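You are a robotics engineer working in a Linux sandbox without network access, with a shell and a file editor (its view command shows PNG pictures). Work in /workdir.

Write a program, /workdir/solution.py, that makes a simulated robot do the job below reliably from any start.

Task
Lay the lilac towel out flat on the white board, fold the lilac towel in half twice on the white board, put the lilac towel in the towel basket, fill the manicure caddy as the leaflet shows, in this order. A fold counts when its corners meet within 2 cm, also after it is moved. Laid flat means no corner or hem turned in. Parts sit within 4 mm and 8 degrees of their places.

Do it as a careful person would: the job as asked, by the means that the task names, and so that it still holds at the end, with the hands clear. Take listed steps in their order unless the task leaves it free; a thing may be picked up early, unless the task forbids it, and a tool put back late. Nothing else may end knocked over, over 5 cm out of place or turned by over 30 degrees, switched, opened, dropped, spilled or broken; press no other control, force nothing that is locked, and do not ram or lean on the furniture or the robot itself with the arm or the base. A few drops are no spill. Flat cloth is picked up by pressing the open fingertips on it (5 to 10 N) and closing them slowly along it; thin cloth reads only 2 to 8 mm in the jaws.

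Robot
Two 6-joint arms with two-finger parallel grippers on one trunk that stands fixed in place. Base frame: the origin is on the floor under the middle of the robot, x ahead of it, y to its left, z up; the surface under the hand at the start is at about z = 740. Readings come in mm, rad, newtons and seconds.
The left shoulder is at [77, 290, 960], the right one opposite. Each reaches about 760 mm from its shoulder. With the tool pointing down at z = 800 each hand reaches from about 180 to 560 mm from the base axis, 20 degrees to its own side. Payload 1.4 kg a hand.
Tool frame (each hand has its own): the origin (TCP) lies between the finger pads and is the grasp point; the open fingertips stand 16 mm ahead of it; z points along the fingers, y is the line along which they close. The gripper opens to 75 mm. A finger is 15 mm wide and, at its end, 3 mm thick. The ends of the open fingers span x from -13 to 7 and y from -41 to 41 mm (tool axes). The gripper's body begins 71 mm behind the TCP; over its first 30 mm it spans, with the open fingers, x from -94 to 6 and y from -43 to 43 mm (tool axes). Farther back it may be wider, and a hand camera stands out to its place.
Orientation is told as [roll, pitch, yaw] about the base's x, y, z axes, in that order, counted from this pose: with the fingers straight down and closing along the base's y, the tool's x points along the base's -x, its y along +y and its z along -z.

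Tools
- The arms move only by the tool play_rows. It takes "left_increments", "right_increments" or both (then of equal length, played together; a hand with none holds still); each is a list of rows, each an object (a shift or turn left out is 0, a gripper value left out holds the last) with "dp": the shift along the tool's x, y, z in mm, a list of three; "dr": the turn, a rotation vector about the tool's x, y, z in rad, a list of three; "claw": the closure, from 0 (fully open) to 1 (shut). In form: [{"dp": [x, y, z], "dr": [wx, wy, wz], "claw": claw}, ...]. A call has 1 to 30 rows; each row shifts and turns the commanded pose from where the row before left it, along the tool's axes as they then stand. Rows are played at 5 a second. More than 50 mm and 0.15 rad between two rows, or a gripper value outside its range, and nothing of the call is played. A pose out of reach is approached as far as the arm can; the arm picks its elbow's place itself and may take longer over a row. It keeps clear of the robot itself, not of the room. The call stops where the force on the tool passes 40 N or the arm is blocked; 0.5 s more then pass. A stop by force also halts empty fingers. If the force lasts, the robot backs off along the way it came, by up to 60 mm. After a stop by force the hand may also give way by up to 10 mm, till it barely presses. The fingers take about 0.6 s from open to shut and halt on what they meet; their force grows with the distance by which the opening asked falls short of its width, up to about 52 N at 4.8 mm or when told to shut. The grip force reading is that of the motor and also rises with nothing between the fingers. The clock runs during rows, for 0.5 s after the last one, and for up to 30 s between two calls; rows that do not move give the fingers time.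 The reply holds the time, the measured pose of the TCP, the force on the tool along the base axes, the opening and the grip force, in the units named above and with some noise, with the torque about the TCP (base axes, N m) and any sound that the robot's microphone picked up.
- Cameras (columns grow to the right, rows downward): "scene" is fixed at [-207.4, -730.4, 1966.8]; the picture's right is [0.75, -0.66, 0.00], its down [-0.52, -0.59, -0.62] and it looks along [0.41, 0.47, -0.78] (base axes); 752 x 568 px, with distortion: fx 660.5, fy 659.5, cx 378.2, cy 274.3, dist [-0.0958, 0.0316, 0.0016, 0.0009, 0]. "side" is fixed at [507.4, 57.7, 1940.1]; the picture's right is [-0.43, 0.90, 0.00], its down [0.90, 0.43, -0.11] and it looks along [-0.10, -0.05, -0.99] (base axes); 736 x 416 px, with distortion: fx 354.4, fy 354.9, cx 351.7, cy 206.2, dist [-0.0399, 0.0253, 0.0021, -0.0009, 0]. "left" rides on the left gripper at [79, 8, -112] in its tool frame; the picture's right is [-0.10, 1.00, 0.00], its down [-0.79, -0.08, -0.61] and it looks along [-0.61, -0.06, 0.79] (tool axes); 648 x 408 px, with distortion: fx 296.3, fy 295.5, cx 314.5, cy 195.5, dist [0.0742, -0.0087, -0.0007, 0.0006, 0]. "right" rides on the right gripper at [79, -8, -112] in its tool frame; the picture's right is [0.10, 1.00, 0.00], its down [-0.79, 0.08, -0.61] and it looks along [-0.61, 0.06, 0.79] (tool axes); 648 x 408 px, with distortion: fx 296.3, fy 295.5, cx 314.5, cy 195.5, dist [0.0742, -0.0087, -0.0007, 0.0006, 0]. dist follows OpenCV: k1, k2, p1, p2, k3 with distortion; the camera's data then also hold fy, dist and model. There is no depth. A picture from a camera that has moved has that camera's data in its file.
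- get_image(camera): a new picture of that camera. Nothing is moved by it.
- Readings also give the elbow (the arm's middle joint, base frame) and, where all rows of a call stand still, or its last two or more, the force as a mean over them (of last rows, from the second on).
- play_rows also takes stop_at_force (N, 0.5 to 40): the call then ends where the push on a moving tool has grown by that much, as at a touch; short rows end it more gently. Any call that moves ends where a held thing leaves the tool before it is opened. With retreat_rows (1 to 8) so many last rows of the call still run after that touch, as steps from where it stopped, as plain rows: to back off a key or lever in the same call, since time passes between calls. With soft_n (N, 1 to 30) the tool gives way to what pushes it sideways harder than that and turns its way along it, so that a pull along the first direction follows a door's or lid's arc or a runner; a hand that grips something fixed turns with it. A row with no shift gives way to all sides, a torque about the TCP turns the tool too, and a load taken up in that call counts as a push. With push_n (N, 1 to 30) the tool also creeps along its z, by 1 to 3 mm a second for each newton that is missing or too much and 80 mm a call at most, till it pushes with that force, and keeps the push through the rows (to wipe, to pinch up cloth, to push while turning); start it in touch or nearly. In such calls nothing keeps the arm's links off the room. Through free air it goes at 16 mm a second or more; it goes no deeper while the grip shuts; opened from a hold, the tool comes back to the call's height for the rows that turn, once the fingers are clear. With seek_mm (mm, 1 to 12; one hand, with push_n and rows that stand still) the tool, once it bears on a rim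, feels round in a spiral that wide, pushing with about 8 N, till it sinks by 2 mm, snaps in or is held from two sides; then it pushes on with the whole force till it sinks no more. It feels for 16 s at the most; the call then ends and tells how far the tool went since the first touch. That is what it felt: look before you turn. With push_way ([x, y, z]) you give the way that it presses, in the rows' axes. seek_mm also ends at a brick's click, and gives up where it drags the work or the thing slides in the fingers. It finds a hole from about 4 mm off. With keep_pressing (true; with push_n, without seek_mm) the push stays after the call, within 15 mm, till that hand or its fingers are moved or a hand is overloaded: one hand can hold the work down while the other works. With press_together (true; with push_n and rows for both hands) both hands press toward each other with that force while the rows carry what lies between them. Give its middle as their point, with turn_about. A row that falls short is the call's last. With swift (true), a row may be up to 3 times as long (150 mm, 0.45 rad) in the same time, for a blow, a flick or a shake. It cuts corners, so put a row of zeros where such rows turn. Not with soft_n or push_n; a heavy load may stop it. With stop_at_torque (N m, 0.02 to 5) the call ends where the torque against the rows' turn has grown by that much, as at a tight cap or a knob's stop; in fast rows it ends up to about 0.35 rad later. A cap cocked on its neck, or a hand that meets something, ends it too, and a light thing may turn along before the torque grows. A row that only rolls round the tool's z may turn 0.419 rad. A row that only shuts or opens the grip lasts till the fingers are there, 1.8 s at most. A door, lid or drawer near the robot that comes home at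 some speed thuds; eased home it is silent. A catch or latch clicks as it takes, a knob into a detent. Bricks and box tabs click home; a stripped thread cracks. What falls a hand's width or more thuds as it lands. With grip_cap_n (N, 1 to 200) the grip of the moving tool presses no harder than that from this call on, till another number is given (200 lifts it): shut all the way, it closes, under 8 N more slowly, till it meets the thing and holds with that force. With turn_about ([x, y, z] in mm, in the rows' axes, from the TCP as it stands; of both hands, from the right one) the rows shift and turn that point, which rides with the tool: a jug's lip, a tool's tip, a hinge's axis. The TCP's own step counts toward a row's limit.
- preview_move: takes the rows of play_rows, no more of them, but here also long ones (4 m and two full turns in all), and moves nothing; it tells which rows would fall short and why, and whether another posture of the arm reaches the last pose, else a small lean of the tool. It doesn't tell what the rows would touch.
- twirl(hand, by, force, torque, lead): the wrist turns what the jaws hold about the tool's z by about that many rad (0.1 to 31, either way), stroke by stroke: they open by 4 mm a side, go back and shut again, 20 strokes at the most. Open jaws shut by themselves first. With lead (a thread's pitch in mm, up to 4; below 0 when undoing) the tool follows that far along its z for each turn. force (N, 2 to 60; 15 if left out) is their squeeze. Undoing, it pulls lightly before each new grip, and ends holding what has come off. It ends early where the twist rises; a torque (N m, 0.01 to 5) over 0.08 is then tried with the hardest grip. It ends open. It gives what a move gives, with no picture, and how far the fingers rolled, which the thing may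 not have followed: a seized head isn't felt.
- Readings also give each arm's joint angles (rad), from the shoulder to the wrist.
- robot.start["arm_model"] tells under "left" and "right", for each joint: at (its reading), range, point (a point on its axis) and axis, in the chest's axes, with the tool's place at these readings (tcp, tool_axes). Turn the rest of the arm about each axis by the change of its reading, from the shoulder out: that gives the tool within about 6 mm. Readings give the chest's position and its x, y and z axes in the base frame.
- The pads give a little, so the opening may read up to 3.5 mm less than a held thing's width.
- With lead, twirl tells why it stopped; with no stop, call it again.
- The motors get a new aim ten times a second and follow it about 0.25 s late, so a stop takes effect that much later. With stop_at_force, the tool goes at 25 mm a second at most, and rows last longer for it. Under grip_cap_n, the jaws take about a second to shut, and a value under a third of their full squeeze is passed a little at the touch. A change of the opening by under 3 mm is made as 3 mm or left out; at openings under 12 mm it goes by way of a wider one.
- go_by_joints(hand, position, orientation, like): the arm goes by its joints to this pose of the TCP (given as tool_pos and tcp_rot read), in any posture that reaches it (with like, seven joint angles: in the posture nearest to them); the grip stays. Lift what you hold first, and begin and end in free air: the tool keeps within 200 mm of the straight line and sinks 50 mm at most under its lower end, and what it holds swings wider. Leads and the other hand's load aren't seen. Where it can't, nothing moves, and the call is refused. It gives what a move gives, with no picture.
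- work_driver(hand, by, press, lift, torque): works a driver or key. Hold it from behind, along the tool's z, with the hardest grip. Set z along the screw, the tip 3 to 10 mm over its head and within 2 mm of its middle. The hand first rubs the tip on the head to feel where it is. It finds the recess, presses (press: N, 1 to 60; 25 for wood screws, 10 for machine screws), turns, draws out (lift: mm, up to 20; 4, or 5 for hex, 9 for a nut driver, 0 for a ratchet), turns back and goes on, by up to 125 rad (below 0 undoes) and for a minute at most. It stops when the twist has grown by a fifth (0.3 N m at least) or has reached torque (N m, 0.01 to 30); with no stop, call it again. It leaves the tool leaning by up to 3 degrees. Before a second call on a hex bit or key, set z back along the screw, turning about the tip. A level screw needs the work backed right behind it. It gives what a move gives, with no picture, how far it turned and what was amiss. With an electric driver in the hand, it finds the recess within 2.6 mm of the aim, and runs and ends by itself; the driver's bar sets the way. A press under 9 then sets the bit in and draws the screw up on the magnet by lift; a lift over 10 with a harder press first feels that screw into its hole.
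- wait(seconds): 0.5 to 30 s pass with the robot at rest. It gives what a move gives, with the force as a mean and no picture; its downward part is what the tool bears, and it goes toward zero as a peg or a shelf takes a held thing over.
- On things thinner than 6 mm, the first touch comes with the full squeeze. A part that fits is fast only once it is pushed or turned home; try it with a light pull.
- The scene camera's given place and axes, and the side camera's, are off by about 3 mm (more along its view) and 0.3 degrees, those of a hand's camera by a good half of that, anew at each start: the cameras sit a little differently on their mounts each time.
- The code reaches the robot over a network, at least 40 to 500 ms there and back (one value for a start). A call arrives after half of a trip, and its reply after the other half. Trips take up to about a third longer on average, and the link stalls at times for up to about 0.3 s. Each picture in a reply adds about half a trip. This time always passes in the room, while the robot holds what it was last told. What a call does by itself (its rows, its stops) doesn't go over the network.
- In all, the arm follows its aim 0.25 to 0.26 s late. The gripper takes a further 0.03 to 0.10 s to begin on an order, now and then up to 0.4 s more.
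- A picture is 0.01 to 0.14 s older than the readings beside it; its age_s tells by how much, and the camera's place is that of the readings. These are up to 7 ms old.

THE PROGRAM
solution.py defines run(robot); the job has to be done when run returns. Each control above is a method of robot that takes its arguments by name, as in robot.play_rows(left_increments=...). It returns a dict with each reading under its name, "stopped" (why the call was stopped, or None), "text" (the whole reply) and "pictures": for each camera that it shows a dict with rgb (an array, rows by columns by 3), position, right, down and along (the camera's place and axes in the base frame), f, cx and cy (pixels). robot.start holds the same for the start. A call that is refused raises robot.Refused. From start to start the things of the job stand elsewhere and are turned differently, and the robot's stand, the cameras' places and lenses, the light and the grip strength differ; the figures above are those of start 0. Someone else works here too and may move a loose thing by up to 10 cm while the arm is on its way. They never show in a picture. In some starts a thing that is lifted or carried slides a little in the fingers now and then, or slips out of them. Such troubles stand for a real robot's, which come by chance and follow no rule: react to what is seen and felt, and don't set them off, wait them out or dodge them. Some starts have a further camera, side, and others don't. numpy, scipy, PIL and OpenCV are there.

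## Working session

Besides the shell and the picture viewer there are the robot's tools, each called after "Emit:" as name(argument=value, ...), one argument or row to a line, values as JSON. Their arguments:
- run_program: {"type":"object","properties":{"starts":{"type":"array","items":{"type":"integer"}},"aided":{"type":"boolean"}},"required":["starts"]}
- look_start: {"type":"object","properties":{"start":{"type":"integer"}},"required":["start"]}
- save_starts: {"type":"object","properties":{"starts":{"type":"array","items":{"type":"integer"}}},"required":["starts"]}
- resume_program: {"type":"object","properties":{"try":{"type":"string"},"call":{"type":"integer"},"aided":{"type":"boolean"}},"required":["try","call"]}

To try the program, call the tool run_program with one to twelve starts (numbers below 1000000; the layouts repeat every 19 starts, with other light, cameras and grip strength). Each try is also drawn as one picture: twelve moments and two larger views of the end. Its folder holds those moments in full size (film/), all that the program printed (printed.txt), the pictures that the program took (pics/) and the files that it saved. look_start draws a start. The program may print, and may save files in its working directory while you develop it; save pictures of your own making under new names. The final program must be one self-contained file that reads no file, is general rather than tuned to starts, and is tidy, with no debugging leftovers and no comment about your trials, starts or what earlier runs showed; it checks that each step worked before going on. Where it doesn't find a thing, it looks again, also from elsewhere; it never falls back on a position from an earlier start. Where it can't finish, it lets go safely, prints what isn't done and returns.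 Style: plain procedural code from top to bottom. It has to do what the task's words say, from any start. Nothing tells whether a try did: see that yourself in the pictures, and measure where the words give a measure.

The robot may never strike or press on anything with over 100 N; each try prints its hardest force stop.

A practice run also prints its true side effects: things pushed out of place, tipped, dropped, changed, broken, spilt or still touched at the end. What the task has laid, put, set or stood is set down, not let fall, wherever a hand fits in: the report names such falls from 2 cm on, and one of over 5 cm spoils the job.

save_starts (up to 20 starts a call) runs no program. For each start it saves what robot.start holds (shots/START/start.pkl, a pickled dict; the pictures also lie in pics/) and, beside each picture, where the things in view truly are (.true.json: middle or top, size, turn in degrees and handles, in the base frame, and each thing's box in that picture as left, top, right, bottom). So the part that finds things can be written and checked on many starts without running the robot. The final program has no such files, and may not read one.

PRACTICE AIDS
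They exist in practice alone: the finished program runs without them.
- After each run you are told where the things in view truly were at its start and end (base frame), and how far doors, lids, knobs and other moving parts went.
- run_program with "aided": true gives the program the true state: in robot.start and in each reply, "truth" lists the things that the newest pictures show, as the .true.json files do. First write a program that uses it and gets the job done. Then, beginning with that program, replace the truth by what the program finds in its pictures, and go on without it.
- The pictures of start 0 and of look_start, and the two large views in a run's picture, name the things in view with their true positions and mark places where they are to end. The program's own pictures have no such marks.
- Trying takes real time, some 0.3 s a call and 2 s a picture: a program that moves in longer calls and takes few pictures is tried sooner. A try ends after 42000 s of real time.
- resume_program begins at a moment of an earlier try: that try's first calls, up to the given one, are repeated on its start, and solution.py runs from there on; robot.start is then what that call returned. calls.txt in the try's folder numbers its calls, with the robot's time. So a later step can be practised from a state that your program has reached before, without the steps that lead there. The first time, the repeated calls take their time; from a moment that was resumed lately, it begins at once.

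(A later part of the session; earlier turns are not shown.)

```bash
cd /workdir; ls; wc -l src/*; diff -r src /tmp/src_029 && echo same; cat dev/ply.py; cat dev/build.py; cat dev/mk.sh
```

```text
__pycache__
dev
pics
runs
shots
solution.py
src
start0
v
    34 src/10_head.py
   110 src/20_kin.py
   303 src/30_cam.py
   323 src/40_move.py
   184 src/50_outline.py
   138 src/60_pinch.py
   277 src/62_flatten.py
   209 src/64_fold.py
   226 src/70_caddy.py
   293 src/80_fill.py
    46 src/90_run.py
  2143 total
same
from core import *
STEP=0.5
def ply_corners(view, place, sides, least=0.006, blur=1.8, along=2.6, need=0.7, within=7, show=None):
    steps = np.arange(-32, 48, STEP)
    pixels = project(view, at_height(place + steps[:, None, None] * sides[0] + steps[None, :, None] * sides[1], 762.0))
    colours = sample(view.soft, pixels)
    level = np.log(colours @ [0.2, 0.8, 1.0] + 1)
    cloth = ndimage.binary_dilation(warmth(colours) < 0.45, iterations=2) & ndimage.binary_erosion(in_sight(view, pixels), iterations=4)
    slopes = np.array([ndimage.gaussian_filter(level, np.roll((blur, along), axis), np.roll((1, 0), axis)) / STEP for axis in (0, 1)])
    edges = []
    for axis, (slope, other) in enumerate((slopes, slopes[::-1])):
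        ridge = (slope == ndimage.maximum_filter1d(slope, 5, axis)) & (slope > np.maximum(least, 0.8 * np.abs(other))) & cloth
        labels, count = ndimage.label(ridge, np.ones((3, 3)))
        edges.append([np.argwhere(labels == k) for k in 1 + np.flatnonzero(ndimage.sum(slope - least, labels, np.arange(1, count + 1)) > need)])
    cells = []
    for axis in (0, 1):
        for edge in edges[axis]:
            end = edge[edge[:, 1 - axis].argmin()]
            if any(norm(other - end).min() < within for other in edges[1 - axis]): cells.append(end)
    cells = np.array(cells).reshape(-1, 2)
    found = steps[0] + cells * STEP
    if show is not None:
        E = np.zeros((2,) + level.shape, bool)
        for axis in (0, 1):
            for e in edges[axis]: E[axis][tuple(e.T)] = True
        show.update(colours=colours, E=E, cells=cells, slopes=slopes)
    return found
import glob,sys
def source(upto='99'):
    return ''.join(open(f).read() for f in sorted(glob.glob('/workdir/src/*.py')) if f.split('/')[-1][:2]<=upto)
if __name__=='__main__':
    s=source(sys.argv[2] if len(sys.argv)>2 else '99')
    open('/workdir/dev/core.py','w').write(s)
    if len(sys.argv)>1:
        open('/workdir/solution.py','w').write(s+(open(sys.argv[1]).read() if sys.argv[1]!='-' else ''))
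#!/bin/bash
# mk.sh experiment.py : solution.py = src + rig + experiment
cd /workdir; cat dev/rig.py "$@" > /tmp/extra.py; python3 dev/build.py /tmp/extra.py; python3 -m py_compile solution.py
```

```bash
cd /workdir; cat src/64_fold.py; cat src/90_run.py
```

```text
# ---------------------------------------------------------------- folding the towel and putting it away

# In the second fold the inner ply runs ahead of the outer one, so the first fold sets it back: (short of the far hem, inward).
PLY_SETBACK = {"left": (0.0, 8.0), "right": (-2.0, -4.0)}

# The fingertips' way, in the basket's axes, from where the folded towel hangs over its far end to where it lies.
LAYING_IN = ((88, 0, 250), (90, 0, 167), (46, -8, 126), (-16, -19, 64), (-45, -24, 40), (-45, -24, 18))


def arc(begin, end, axes, shares):
    """Spots on the arch over which a hem is carried from begin to just above end."""
    rise = 0.4 * norm((end - begin)[:2]) * np.interp(shares, (0, 0.25, 0.5, 0.8, 1), (0, 0.68, 1, 0.55, 0.1))
    return [(begin + share * (end - begin) + up * UP, axes) for share, up in zip(shares, rise)]


def fold_over(st, targets, offsets, pulls, height, sides=None):
    """Carry the pinched hems over to where they meet the target corners, as the cameras find those.

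    offsets lead from each target to the fingertips' last place; pulls first draw the whole towel along.
    Where the target's sides are given, the free hand looks for it.
    """
    grips = dict(st.grips)
    begins = {hand: grip.tip + at_height(pulls[hand], 0) for hand, grip in grips.items()}
    targets = {hand: targets[hand] + pulls[hand] for hand in grips}

    def arcs(*shares):
        return {hand: arc(begins[hand], at_height(targets[hand] + offsets[hand], BOARD_Z + height), grip.axes, shares)
                for hand, grip in grips.items()}

    if not carry(st, {hand: [(begins[hand] + at_height(15 * grip.inward, 50), grip.axes)] + arcs(0.3, 0.5)[hand]
                      for hand, grip in grips.items()}, 14):
        return False
    for within, shares in ((45, (0.8, 0.95)), (20, (1.0,))):
        for hand in grips:
            view = look_at_board(st, hand)
            if sides is None:
                found = corner_near(towel_map(st, view, CLOTH_Z + 3), targets[hand], within)
                if found is not None and unit(view.place - at_height(found, CLOTH_Z))[2] > 0.6:
                    targets[hand] = found
            elif shares[0] < 1:
                targets[hand] = corner_from_above(st, OTHER[hand], targets[hand], sides)
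                park(st, [OTHER[hand]])
        if not carry(st, arcs(*shares), 12):
            return False
    settle(st, {hand: leaning(st, hand, *way[0], round_the_board(st)) for hand, way in arcs(1.0).items()}, 2.0, 2)
    return carry(st, {hand: [(at_height(targets[hand] + offsets[hand], BOARD_Z + height), grip.axes)] for hand, grip in grips.items()}, 8)


def fold_forward(st, corners):
    """Both hands lay the near hem on the far one, where they reach it well."""
    board, grips, hems = pose_of(st, "board"), {}, {}
    if local_to(board, (corners[0, "left"] + corners[1, "left"]) / 2)[1] > 197:
        return False
    for hand in HANDS:
        near, far = corners[0, hand], corners[1, hand]
        hems[hand] = unit(corners[0, OTHER[hand]] - near)
        grips[hand] = plan_pinch(st, hand, near + HEM_INSET * hems[hand], square_to(hems[hand], far - near), HEM_DEPTH, near)
    if None in grips.values():
        return False
    if not pinch(st, grips):
        lay_back(st)
        return True
    far_hem = max(500.0 - board[0], -24.0) + 8
    pull = min(far_hem - np.mean([local_to(board, corners[1, hand])[0] for hand in HANDS]), 0) * heading(board[2])
    offsets = {}
    for hand, grip in grips.items():
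        hem = unit(corners[1, OTHER[hand]] - corners[1, hand])
        short, inward = PLY_SETBACK[hand]
        offsets[hand] = ((grip.tip[:2] - grip.corner) @ hems[hand] + inward) * hem - (HEM_DEPTH + short) * square_to(hem, grip.inward)
    if fold_over(st, {hand: corners[1, hand] for hand in HANDS}, offsets, {hand: pull for hand in HANDS}, 17):
        brush_out(st, grips["left"].inward)
    else:
        lay_back(st)
    return True


def fold_across(st, corners):
    """The left hand lays the left end on the right one."""
    hem = unit(corners[1, "right"] - corners[1, "left"])
    back = square_to(hem, corners[0, "left"] - corners[1, "left"])
    park(st, ["right"])
    corner = corner_from_above(st, "left", corners[1, "left"], np.array([hem, back]))
    grip = plan_pinch(st, "left", corner + 55 * back, hem, 55.0, None, 6.0, 9.0)
    if grip is None:
        return False
    if not pinch(st, {"left": grip}, 9.0, 25.0):
        lay_back(st)
        return True
    offset = (0.5 * (grip.tip[:2] - corner) @ back + 27) * back - 56 * hem
    left, right = local_to(pose_of(st, "board"), np.array([grip.edge, corners[1, "right"]]))[:, 1]
    out_of_reach = norm(corners[1, "right"] + offset - arm_base("left")[:2]) - 530
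    pull = -np.clip(max(out_of_reach, -170 - right), 0, BOARD_SIZE[1] / 2 + 35 - left) * hem
    if fold_over(st, {"left": corners[1, "right"]}, {"left": offset}, {"left": pull}, 30, np.array([-hem, back])):
        let_go(st, ["left"], 45.0, -hem, ((0, 20), (45, 40), (60, 80)))
    else:
        lay_back(st)
    return True


def basket_in(st, view):
    """The basket's pose, or None: its wicker walls are rough and dark from foot to rim."""
    board, walls = pose_of(st, "board"), 1.0
    light = np.log(view.soft.sum(-1))
    for z in (BOARD_Z + 6, BASKET_RIM - 20, BASKET_RIM - 6):
        grid = level_grid(board[:2] - (330, 720), board[:2] + (300, -60), 2.0, z)
        pixels = project(view, grid)
        level = sample(light, pixels)
        rough = cv2.GaussianBlur(np.abs(level - cv2.medianBlur(level, 5)), (0, 0), 1.5)
        dark = np.log(0.5 * st.white.sum()) - cv2.GaussianBlur(level, (0, 0), 1.0)
        walls = np.minimum(walls, in_sight(view, pixels) * np.clip(np.minimum(rough / 0.012, 1 + dark / 0.2), 0, 1))
    fit, pose = best_rectangle(walls, grid, BASKET_SIZE, ((-15, -3, 1), (6, 22, -0.5), (-42, -26, -0.5)), np.radians(np.arange(-90, 90, 3)))
    return pose if fit > 0.33 else None


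def basket_points(pose):
    return placed(pose, level_grid((-160, -140), (161, 141), 40, BASKET_RIM).reshape(-1, 3))


def find_basket(st):
    """Look for the basket to the right of the board."""
    park(st, ["left"])
    views, st.basket = [], None
    for ahead, aside in ((-40, -390), (-40, -390), (60, -480), (-120, -480)):
        views.append(look_over(st, "right", basket_points([*placed(pose_of(st, "board"), [ahead, aside, 0])[:2], 0.0]), views))
        st.basket = basket_in(st, views[-1])
        if st.basket is not None:
            return
    raise GiveUp("the towel basket is not to be seen")


def plan_laying_in(st, grip):
    """Of the two ways round that the towel fits the basket, the handier one: the basket's pose for it, and the tool's axes."""
    options, pitch = [], np.arange(-8, 9) * 0.05
    for pose in (st.basket, st.basket + [0, 0, np.pi]):
        axes = turned(grip, grip.inward, heading(pose[2])) @ turn(1, pitch)
        cost, found = least_costly(st, "right", placed(pose, [-85, -24, BOARD_Z + 10]), axes, np.abs(pitch), [], grip.width, 0.12)
        if found is not None:
            options.append((cost - 0.1 * np.cos(pose[2]), pose, found[1]))
    if not options:
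        raise GiveUp("the towel basket is out of reach")
    return min(options, key=lambda item: item[0])[1:]


def put_away(st, corners):
    """The right hand takes the folded towel by its open end, so that its corners stay together, and lays it in the basket."""
    find_basket(st)
    end = corners[0, "right"] - corners[1, "right"]
    inward = square_to(end, corners[1, "left"] - corners[1, "right"])
    grip = plan_pinch(st, "right", corners[1, "right"] + 45 * unit(end), inward, 42.0, None, 15.0, 9.0, rock=2.0)
    if grip is None:
        return False
    basket, axes = plan_laying_in(st, grip)
    spots = [(placed(basket, [x, y, BOARD_Z + up]), axes) for x, y, up in LAYING_IN]
    if (pinch(st, {"right": grip}, 15.0, 35.0)
            and carry(st, {"right": [(grip.tip + at_height(ahead * inward, up), grip.axes) for ahead, up in ((46, 108), (108, 234))]}, 16)
            and carry(st, {"right": spots[:1]}, 17) and carry(st, {"right": spots[1:]}, 13)):
        unpinch(st, "right", heading(basket[2]), axes)
    else:
        lay_back(st)
    return True


def in_basket(st):
    """Whether the towel lies within the basket, still in its folded shape."""
    views = []
    while len(views) < 3:
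        views.append(look_over(st, "right", basket_points(st.basket), views))
        if as_rectangle(st, views[-1], 2, st.basket + [0, 0, np.pi / 2], BASKET_SIZE[::-1] - 8):
            return True
    return False


def shape_of(st, towel, reached):
    """The towel's stage and corners, or None. Where a fold's outline does not fit, look again from elsewhere."""
    views = [towel.view]
    for hand in ("left", None):
        for stage in range(reached, -1, -1):
            corners = as_rectangle(st, views[-1], stage, pose_of(st, "board"))
            if corners is not None:
                return stage, corners
        if hand and reached > 0:
            edge = outline(towel)[0][::8]
            points = at_height(np.r_[edge + 45 * unit(edge - edge.mean(0)), (edge + edge.mean(0)) / 2], CLOTH_Z)
            hand = "left" if edge[:, 1].mean() > 40 else "right"
            park(st, [OTHER[hand]])
            views.append(look_over(st, hand, points, views, 400.0))
    return None


def tend_towel(st):
    """Look at the towel and take the step that its shape calls for, till it lies folded in the basket."""
    steps, reached = (fold_forward, fold_across, put_away), 0
    for _ in range(40):
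        towel = see_towel(st)
        note_white(st, [towel.view])
        stage, corners = shape_of(st, towel, reached) or (None, None)
        try:
            if corners is not None and steps[stage](st, corners):
                if stage == 2 and in_basket(st):
                    return
                reached, st.rounds, st.widest, st.hints = min(stage + 1, 2), 0, 0.0, []
            else:
                reached = 0
                open_up(st, towel)
        except OutOfReach:
            set_down(st)
    raise GiveUp("the towel does not get flat and folded")


# ---------------------------------------------------------------- the job

def start_state(robot):
    start = robot.start
    st = SimpleNamespace(robot=robot, reply=start, camera={}, aim={}, seen_at={}, adrift={hand: False for hand in HANDS})
    st.bottles, st.in_hand, st.white = leaflet_order(), None, USUAL_WHITE
    st.grips, st.hints, st.missed, st.random = {}, [], np.zeros(2), np.random.default_rng(0)
    st.rounds, st.stale, st.widest, st.basket = 0, 0, 0.0, None
    st.belief = np.zeros(52)
    st.doubt = np.diag(np.r_[ARM_SIGMA, ARM_SIGMA, [100.0, 100.0, 1.0] * 2] ** 2)
    for hand in HANDS:
        place, axes = read_pose(start, hand)
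        view = raw_view(hand, start["pictures"][hand] if hand in start.get("pictures", {})
                        else robot.get_image(camera=hand)["pictures"][hand])
        view.place, view.axes = axes.T @ (view.place - place), axes.T @ view.axes
        st.camera[hand] = view
        st.aim[hand] = st.seen_at[hand] = joints_for(hand, place, axes)
    return st


def let_go_safely(st):
    """Put down whatever the hands hold and take them out of the way."""
    try:
        set_down(st)
        if st.in_hand is not None:
            bottle, plan = st.in_hand
            plan.put = plan.take
            stand_bottle(st, bottle, plan, bottle.foot)
        park(st, HANDS)
    except (GiveUp, st.robot.Refused) as trouble:
        print("The hands could not be cleared:", trouble)


def run(robot):
    st = start_state(robot)
    undone = ["flatten, fold and put away the towel", "fill the manicure caddy"]
    try:
        locate_board(st, [make_view(st, name, picture) for name, picture in robot.start["pictures"].items()])
        for step in (tend_towel, fill_caddy):
            step(st)
            park(st, HANDS)
            undone.pop(0)
        print("The towel lies folded in its basket and the caddy is filled.")
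    except (GiveUp, robot.Refused) as trouble:
        print(f"Stopped: {trouble}. Not done: {'; '.join(undone)}.")
        let_go_safely(st)
```

```bash
cd /workdir; cat src/10_head.py src/30_cam.py
```

```text
"""Flatten, fold and put away the lilac towel, then fill the manicure caddy.

Lengths are in mm, angles in rad, places in the base frame. The hand cameras do the seeing. The white
board and the caddy have known shapes, so every picture of them also corrects the arms' readings.
"""
from types import SimpleNamespace

import cv2
import numpy as np
from scipy import ndimage
from scipy.spatial.transform import Rotation

HANDS = ("left", "right")
SIDE = {"left": 1.0, "right": -1.0}
OTHER = {"left": "right", "right": "left"}
UP = np.array([0.0, 0.0, 1.0])

TABLE_Z = 740.0
BOARD_Z = 745.0
BOARD_SIZE = np.array([360.0, 440.0])
BASKET_SIZE = np.array([280.0, 240.0])
BASKET_RIM = 784.0
SHELF_TOP = 876.0
SHELF_SIZE = np.array([304.0, 900.0])


class GiveUp(Exception):
    """A step cannot be finished."""


class OutOfReach(GiveUp):
    """The arm has no pose for what is asked."""


# ---------------------------------------------------------------- cameras and self-calibration
#
# One Kalman filter holds, for each arm, joint offsets (6), sag of shoulder and elbow (2), a shift of
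# its foot (3), the camera's seat (6) and the play that the joints have at present (6), and then
# x, y and yaw of the board and of the caddy.

ARM_SIGMA = np.r_[np.radians([0.7, 1.5, 1.5, 2.5, 1.5, 1.2, 0.5, 0.5]), 7.0, 3.0, 3.0,
                  [1.2] * 3, [0.003] * 3, np.radians([0.15, 0.15, 0.2, 0.3, 0.3, 0.3])]
SLOT = {"left": slice(0, 23), "right": slice(23, 46), "board": slice(46, 49), "caddy": slice(49, 52)}
FINGER_PARTS = (np.array([[8, -1, 17], [-8, -1, 17], [8, 3, 17], [8, 8, -15], [-32, -1, -12], [8, -1, -15]], float),
                np.array([[8, 8, -15], [-32, -1, -12], [8, -1, -15], [7, 27, -52], [7, 28, -70], [-50, -1, -36],
                          [-50, -1, -70], [-50, 28, -70]], float))
PALM = np.array([[x, y, z] for x in (-20, 8) for y in (-45, 45) for z in (-59, -100)], float)


def true_joints(st, hand, q, belief=None):
    x = (st.belief if belief is None else belief)[SLOT[hand]]
    forearm = np.sin(q[1] + q[2] - FOREARM_BEND)
    sag = np.array([0, x[6] * (np.sin(q[1]) + forearm - 1.5), x[7] * (forearm - 0.9), 0, 0, 0])
    return q + x[:6] + sag + x[17:] * np.exp(-norm(q - st.seen_at[hand]) / 0.8)


def true_pose(st, hand, q, belief=None):
    place, axes = chain(hand, true_joints(st, hand, q, belief))[:2]
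    return place + (st.belief if belief is None else belief)[SLOT[hand]][8:11], axes


def joints_to_read(st, hand, place, axes):
    """The joint readings at which the tool truly has this pose."""
    q = joints_for(hand, place - st.belief[SLOT[hand]][8:11], axes)
    middle = q.reshape(-1, 6).mean(0)
    return q - (true_joints(st, hand, middle) - middle)


def seat_camera(st, view, belief=None):
    """The view with its camera where the calibration puts it."""
    x = (st.belief if belief is None else belief)[SLOT[view.name]]
    place, axes = true_pose(st, view.name, view.q, belief)
    own = st.camera[view.name]
    return SimpleNamespace(**{**vars(view), "place": place + axes @ (own.place + x[11:14]), "tool": place,
                              "tool_axes": axes, "axes": axes @ rot_of(x[14:17]) @ own.axes})


def raw_view(name, picture):
    u, _, vt = np.linalg.svd(np.array([picture["right"], picture["down"], picture["along"]], float).T)
    lens = np.array([[picture["f"], 0, picture["cx"]], [0, picture.get("fy", picture["f"]), picture["cy"]], [0, 0, 1.0]])
    return SimpleNamespace(name=name, rgb=np.asarray(picture["rgb"]), place=np.array(picture["position"], float),
                           axes=u @ vt, lens=lens, dist=np.array(picture.get("dist", np.zeros(5)), float))


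def finger_mask(st, hand, width):
    """The part of a hand's picture that its own gripper leaves free."""
    own = st.camera[hand]
    free = np.ones(own.rgb.shape[:2], np.uint8)
    for part in [PALM] + [(part + [0, width / 2, 0]) * [1, side, 1] for part in FINGER_PARTS for side in (-1, 1)]:
        cv2.fillConvexPoly(free, cv2.convexHull(np.int32(project(own, part))), 0)
    return cv2.erode(free, np.ones((7, 7), np.uint8))


def hide_arm(st, view, hand):
    """Leave out of a view what this arm covers."""
    place, axes = pose_now(st, hand)
    joints = chain(hand, joints_now(st, hand))[2]
    centres, radii = balls(place, axes, st.reply[hand + "_grip_width"])
    centres = np.concatenate([centres] + [np.linspace(joints[i], joints[i + 1], 9) for i in (1, 2, 3)])
    radii = np.r_[radii + 10, np.full(27, 60.0)]
    depths = (centres - view.place) @ view.axes[:, 2]
    for pixel, depth, radius in zip(project(view, centres), depths, radii):
        if depth > radius:
            cv2.circle(view.free, (int(pixel[0]), int(pixel[1])), int(1.15 * view.lens[0, 0] * radius / depth), 0, -1)


def past_shelf(eye, points):
    """Whether the lines of sight from eye down through these points miss the robot's own shelf."""
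    way = points - eye
    level = eye + way * ((SHELF_TOP - eye[..., 2]) / np.minimum(way[..., 2], -1e-6))[..., None]
    return (eye[..., 2] < SHELF_TOP) | (np.abs(level[..., :2]) > SHELF_SIZE / 2 + 3).any(-1)


def make_view(st, name, picture):
    view = raw_view(name, picture)
    view.soft = cv2.GaussianBlur(view.rgb.astype(np.float32), (0, 0), 0.7) + 3.0
    view.free = np.ones(view.rgb.shape[:2], np.uint8)
    if name in HANDS:
        axes = view.axes @ st.camera[name].axes.T
        view.q = joints_for(name, view.place - axes @ st.camera[name].place, axes)
        view.free = finger_mask(st, name, st.reply[name + "_grip_width"])
        view = seat_camera(st, view)
    pixels = np.stack(np.meshgrid(*[np.arange(0, size + 7, 8) for size in view.free.shape[::-1]]), -1)
    clear = past_shelf(view.place, view.place + rays(view, pixels)).astype(np.uint8)
    view.free &= cv2.erode(np.kron(clear, np.ones((8, 8), np.uint8)), np.ones((9, 9), np.uint8))[:len(view.free), :view.free.shape[1]]
    for hand in HANDS:
        if hand != name:
            hide_arm(st, view, hand)
    return view


def look(st, name):
    return make_view(st, name, st.robot.get_image(camera=name)["pictures"][name])


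def project(view, points):
    local = (np.asarray(points, float) - view.place) @ view.axes
    depth = np.maximum(local[..., 2], 1.0)
    x, y = local[..., 0] / depth, local[..., 1] / depth
    k1, k2, p1, p2, k3 = view.dist
    r2 = np.minimum(x * x + y * y, 2.2)
    gain = 1 + r2 * (k1 + r2 * (k2 + r2 * k3))
    u = view.lens[0, 0] * (x * gain + 2 * p1 * x * y + p2 * (r2 + 2 * x * x)) + view.lens[0, 2]
    v = view.lens[1, 1] * (y * gain + p1 * (r2 + 2 * y * y) + 2 * p2 * x * y) + view.lens[1, 2]
    return np.clip(np.stack([u, v], -1), -5000, 5000)


def rays(view, pixels):
    pixels = np.asarray(pixels, float)
    flat = cv2.undistortPointsIter(pixels.reshape(-1, 1, 2), view.lens, view.dist, None, None, (3, 20, 1e-7))
    return (at_height(flat.reshape(-1, 2), 1.0) @ view.axes.T).reshape(pixels.shape[:-1] + (3,))


def on_level(view, pixels, z):
    way = rays(view, pixels)
    return view.place + way * ((z - view.place[2]) / way[..., 2])[..., None]


def sample(image, pixels):
    """The image's values at these pixels; zero outside the picture."""
    flat = pixels.reshape(-1, 2).astype(np.float32)
    rows = -(-len(flat) // 1024)
    grid = np.resize(flat, (rows, 1024, 2))
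    values = cv2.remap(image.astype(np.float32), grid[..., 0], grid[..., 1], cv2.INTER_LINEAR)
    return values.reshape((-1,) + image.shape[2:])[:len(flat)].reshape(pixels.shape[:-1] + image.shape[2:])


def in_sight(view, pixels):
    return sample(view.free, pixels) > 0.99


def level_grid(low, high, step, z):
    """Points on a level; the first index runs along x, the second along y."""
    x, y = np.meshgrid(np.arange(low[0], high[0], step), np.arange(low[1], high[1], step), indexing="ij")
    return np.stack([x, y, np.full_like(x, z)], -1)


def placed(pose, points):
    """Points of a thing that stands at pose (x, y, yaw), in the base frame."""
    return np.asarray(points, float) @ turn(2, pose[2]).T + [pose[0], pose[1], 0.0]


def local_to(pose, points):
    return (np.asarray(points, float)[..., :2] - pose[:2]) @ turn(2, pose[2])[:2, :2]


def pose_of(st, thing):
    return st.belief[SLOT[thing]].copy()


def set_pose(st, thing, pose, spread):
    """Take a thing's pose as newly found, to within spread."""
    slot = SLOT[thing]
    st.belief[slot] = pose
    st.doubt[slot, :] = st.doubt[:, slot] = 0
    st.doubt[slot, slot] = np.diag(np.array([spread, spread, spread / 200]) ** 2)


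def loosen(st, thing, spread):
    st.doubt[SLOT[thing], SLOT[thing]] += np.diag(np.array([spread, spread, spread / 200]) ** 2)


def register(st, view, thing, find_edges, reaches, least):
    """Fit the calibration and the thing's pose to its edges in a hand's picture.

    find_edges(view, pose, reach) gives points of the thing, the pixels where its edges were found within
    reach of them, and the edges' normals. Returns the view as corrected, or None if they do not fit.
    """
    hand = view.name
    play = np.arange(SLOT[hand].stop - 6, SLOT[hand].stop)
    kept = np.ones(len(st.belief))
    kept[play] = 0.8 * np.exp(-norm(view.q - st.seen_at[hand]) / 0.8)
    prior, doubt = st.belief * kept, st.doubt * np.outer(kept, kept)
    doubt[play, play] += ARM_SIGMA[17:] ** 2 * (1 - kept[play] ** 2)
    seen_before, st.seen_at[hand] = st.seen_at[hand], view.q
    used = np.r_[SLOT[hand], SLOT[thing]]
    steps = np.r_[ARM_SIGMA, 1.0, 1.0, 0.005] * 0.01
    belief, trust = prior.copy(), np.linalg.inv(doubt)

    def pixels(guess, points):
        return project(seat_camera(st, view, guess), placed(guess[SLOT[thing]], points))

    for reach in reaches:
        points, found, normals = find_edges(seat_camera(st, view, belief), belief[SLOT[thing]], reach)
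        if len(points) < least:
            st.seen_at[hand] = seen_before
            return None
        now = pixels(belief, points)
        slope = np.zeros((len(points), len(belief)))
        for index, step in zip(used, steps):
            slope[:, index] = ((pixels(belief + step * (np.arange(len(belief)) == index), points) - now) * normals).sum(1) / step
        miss = ((found - now) * normals).sum(1)
        change = np.zeros(len(belief))
        for scale in (reach, reach / 2, reach / 4, reach / 6):
            left = miss - slope @ change
            weight = 1 / (1 + (left / max(scale, 0.6)) ** 2) ** 2 * min(1.0, 25 / len(points)) / 0.5 ** 2
            gained = trust + slope.T @ (slope * weight[:, None])
            change = np.linalg.solve(gained, slope.T @ (weight * miss) + trust @ (prior - belief))
        belief += change
    fits = np.abs(miss - slope @ change) < 1.2
    if fits.sum() < least or fits.mean() < 0.6 or (belief - prior) @ trust @ (belief - prior) > 45:
        st.seen_at[hand] = seen_before
        return None
    st.belief, st.doubt = belief, np.linalg.inv(gained)
    return seat_camera(st, view)


def edge_profiles(view, points, along, outward, reach):
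    """Lines of pixels across a modelled edge, running outward: middles, normals, offsets and pixels."""
    middle = project(view, points)
    way = unit(project(view, points + along) - middle)
    normals = np.stack([-way[:, 1], way[:, 0]], -1)
    normals *= np.sign(((project(view, points + outward) - middle) * normals).sum(1))[:, None]
    offsets = np.arange(-reach - 3, reach + 3.1, 0.5)
    return middle, normals, offsets, middle[:, None] + offsets[None, :, None] * normals[:, None]


def step_offset(profiles, offsets, best, span):
    """Where each profile makes its step, within the window of span samples that starts at best."""
    window = np.take_along_axis(profiles, best[:, None] + np.arange(span + 1), 1)
    share = np.clip((window - window[:, :1]) / (window[:, -1:] - window[:, :1] + 1e-9), 0, 1)
    return offsets[best + span] - 0.5 * (share.sum(1) - 0.5)


# ---------------------------------------------------------------- the white board

def warmth(colours):
    """Low on the board and the towel, high on wood."""
    return np.log((colours[..., 0] + 1e-3) / (colours[..., 2] + 1e-3))


def lilac(colours):
    """About zero on white, grey and wood, high on the towel."""
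    return np.log((colours[..., 0] + 1) * (colours[..., 2] + 1) / (colours[..., 1] + 1) ** 2)


def rectangle(size):
    return np.array([[1, 1], [-1, 1], [-1, -1], [1, -1]]) * np.asarray(size) / 2


def board_edges(view, pose, reach):
    corners = at_height(rectangle(BOARD_SIZE), BOARD_Z)
    points = np.concatenate([np.linspace(a, b, 70)[1:-1] for a, b in zip(corners, np.roll(corners, -1, 0))])
    along = np.repeat(unit(np.roll(corners, -1, 0) - corners), 68, 0) @ turn(2, pose[2]).T
    middle, normals, offsets, lines = edge_profiles(view, placed(pose, points), along, np.cross(along, UP), reach)
    colours, free = sample(view.soft, lines), in_sight(view, lines)
    warm, blue, span = warmth(colours), colours[..., 2], 12
    rise = warm[:, span:] - warm[:, :-span]
    rise *= free[:, span:] & free[:, :-span] & (blue[:, :-span] > np.maximum(85, 1.15 * blue[:, span:]))
    rise *= (warm[:, :-span] < 0.5) & (colours[:, :-span, 1] > 0.97 * blue[:, :-span]) & (colours[:, span:, 0] > 60)
    best, good = rise.argmax(1), rise.max(1) > 0.25
    offset = step_offset(blue, offsets, best, span)
    return points[good], (middle + offset[:, None] * normals)[good], normals[good]


def best_rectangle(score, grid, size, bands, yaws):
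    """The pose of a rectangle that best fits a map. bands: (from, to, weight), by distance outside its outline."""
    step = grid[1, 0, 0] - grid[0, 0, 0]
    half = int((norm(size) / 2 + 30) / step)
    offsets = level_grid([-half * step] * 2, [(half + 0.5) * step] * 2, step, 0.0)
    best = (-np.inf, None)
    for yaw in yaws:
        outside = (np.abs(local_to(np.array([0, 0, yaw]), offsets)) - np.asarray(size) / 2).max(-1)
        kernel = np.zeros(outside.shape, np.float32)
        for low, high, weight in bands:
            band = (outside >= low) & (outside < high)
            kernel[band] = weight / band.sum()
        fit = cv2.filter2D(score.astype(np.float32), -1, kernel, borderType=cv2.BORDER_CONSTANT)
        cell = np.unravel_index(fit.argmax(), fit.shape)
        best = max(best, (fit[cell], np.r_[grid[cell][:2], yaw]), key=lambda item: item[0])
    return best


def find_board(st, views):
    """Search these views for the board; True if it is there."""
    grid = level_grid((100, -520), (900, 520), 5.0, BOARD_Z)
    votes, count = np.zeros(grid.shape[:2]), np.zeros(grid.shape[:2])
    for view in views:
        pixels = project(view, grid)
        colours, free = sample(view.soft, pixels), in_sight(view, pixels)
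        warm, light = warmth(colours), colours[..., 0] > 0.45 * np.percentile(view.soft[..., 0], 97)
        vote = free * light * np.clip((0.47 - warm) / 0.08, -1, 1) * np.where(lilac(colours) > 0.16, 0.02, 1)
        votes, count = votes + vote, count + np.abs(vote)
    fit, pose = best_rectangle(votes / np.maximum(count, 1), grid, BOARD_SIZE, ((-35, -5, 1), (5, 30, -1)), np.radians(np.arange(-42, 43, 3)))
    if fit > 0.7:
        set_pose(st, "board", pose, 10.0)
    return fit > 0.7


def look_at_board(st, hand):
    """A picture by this hand, its camera's pose corrected by the board's edges where they show."""
    view = look(st, hand)
    fitted = register(st, view, "board", board_edges, (28, 12, 5, 3), 40)
    st.board_seen = fitted is not None
    return fitted or view
```

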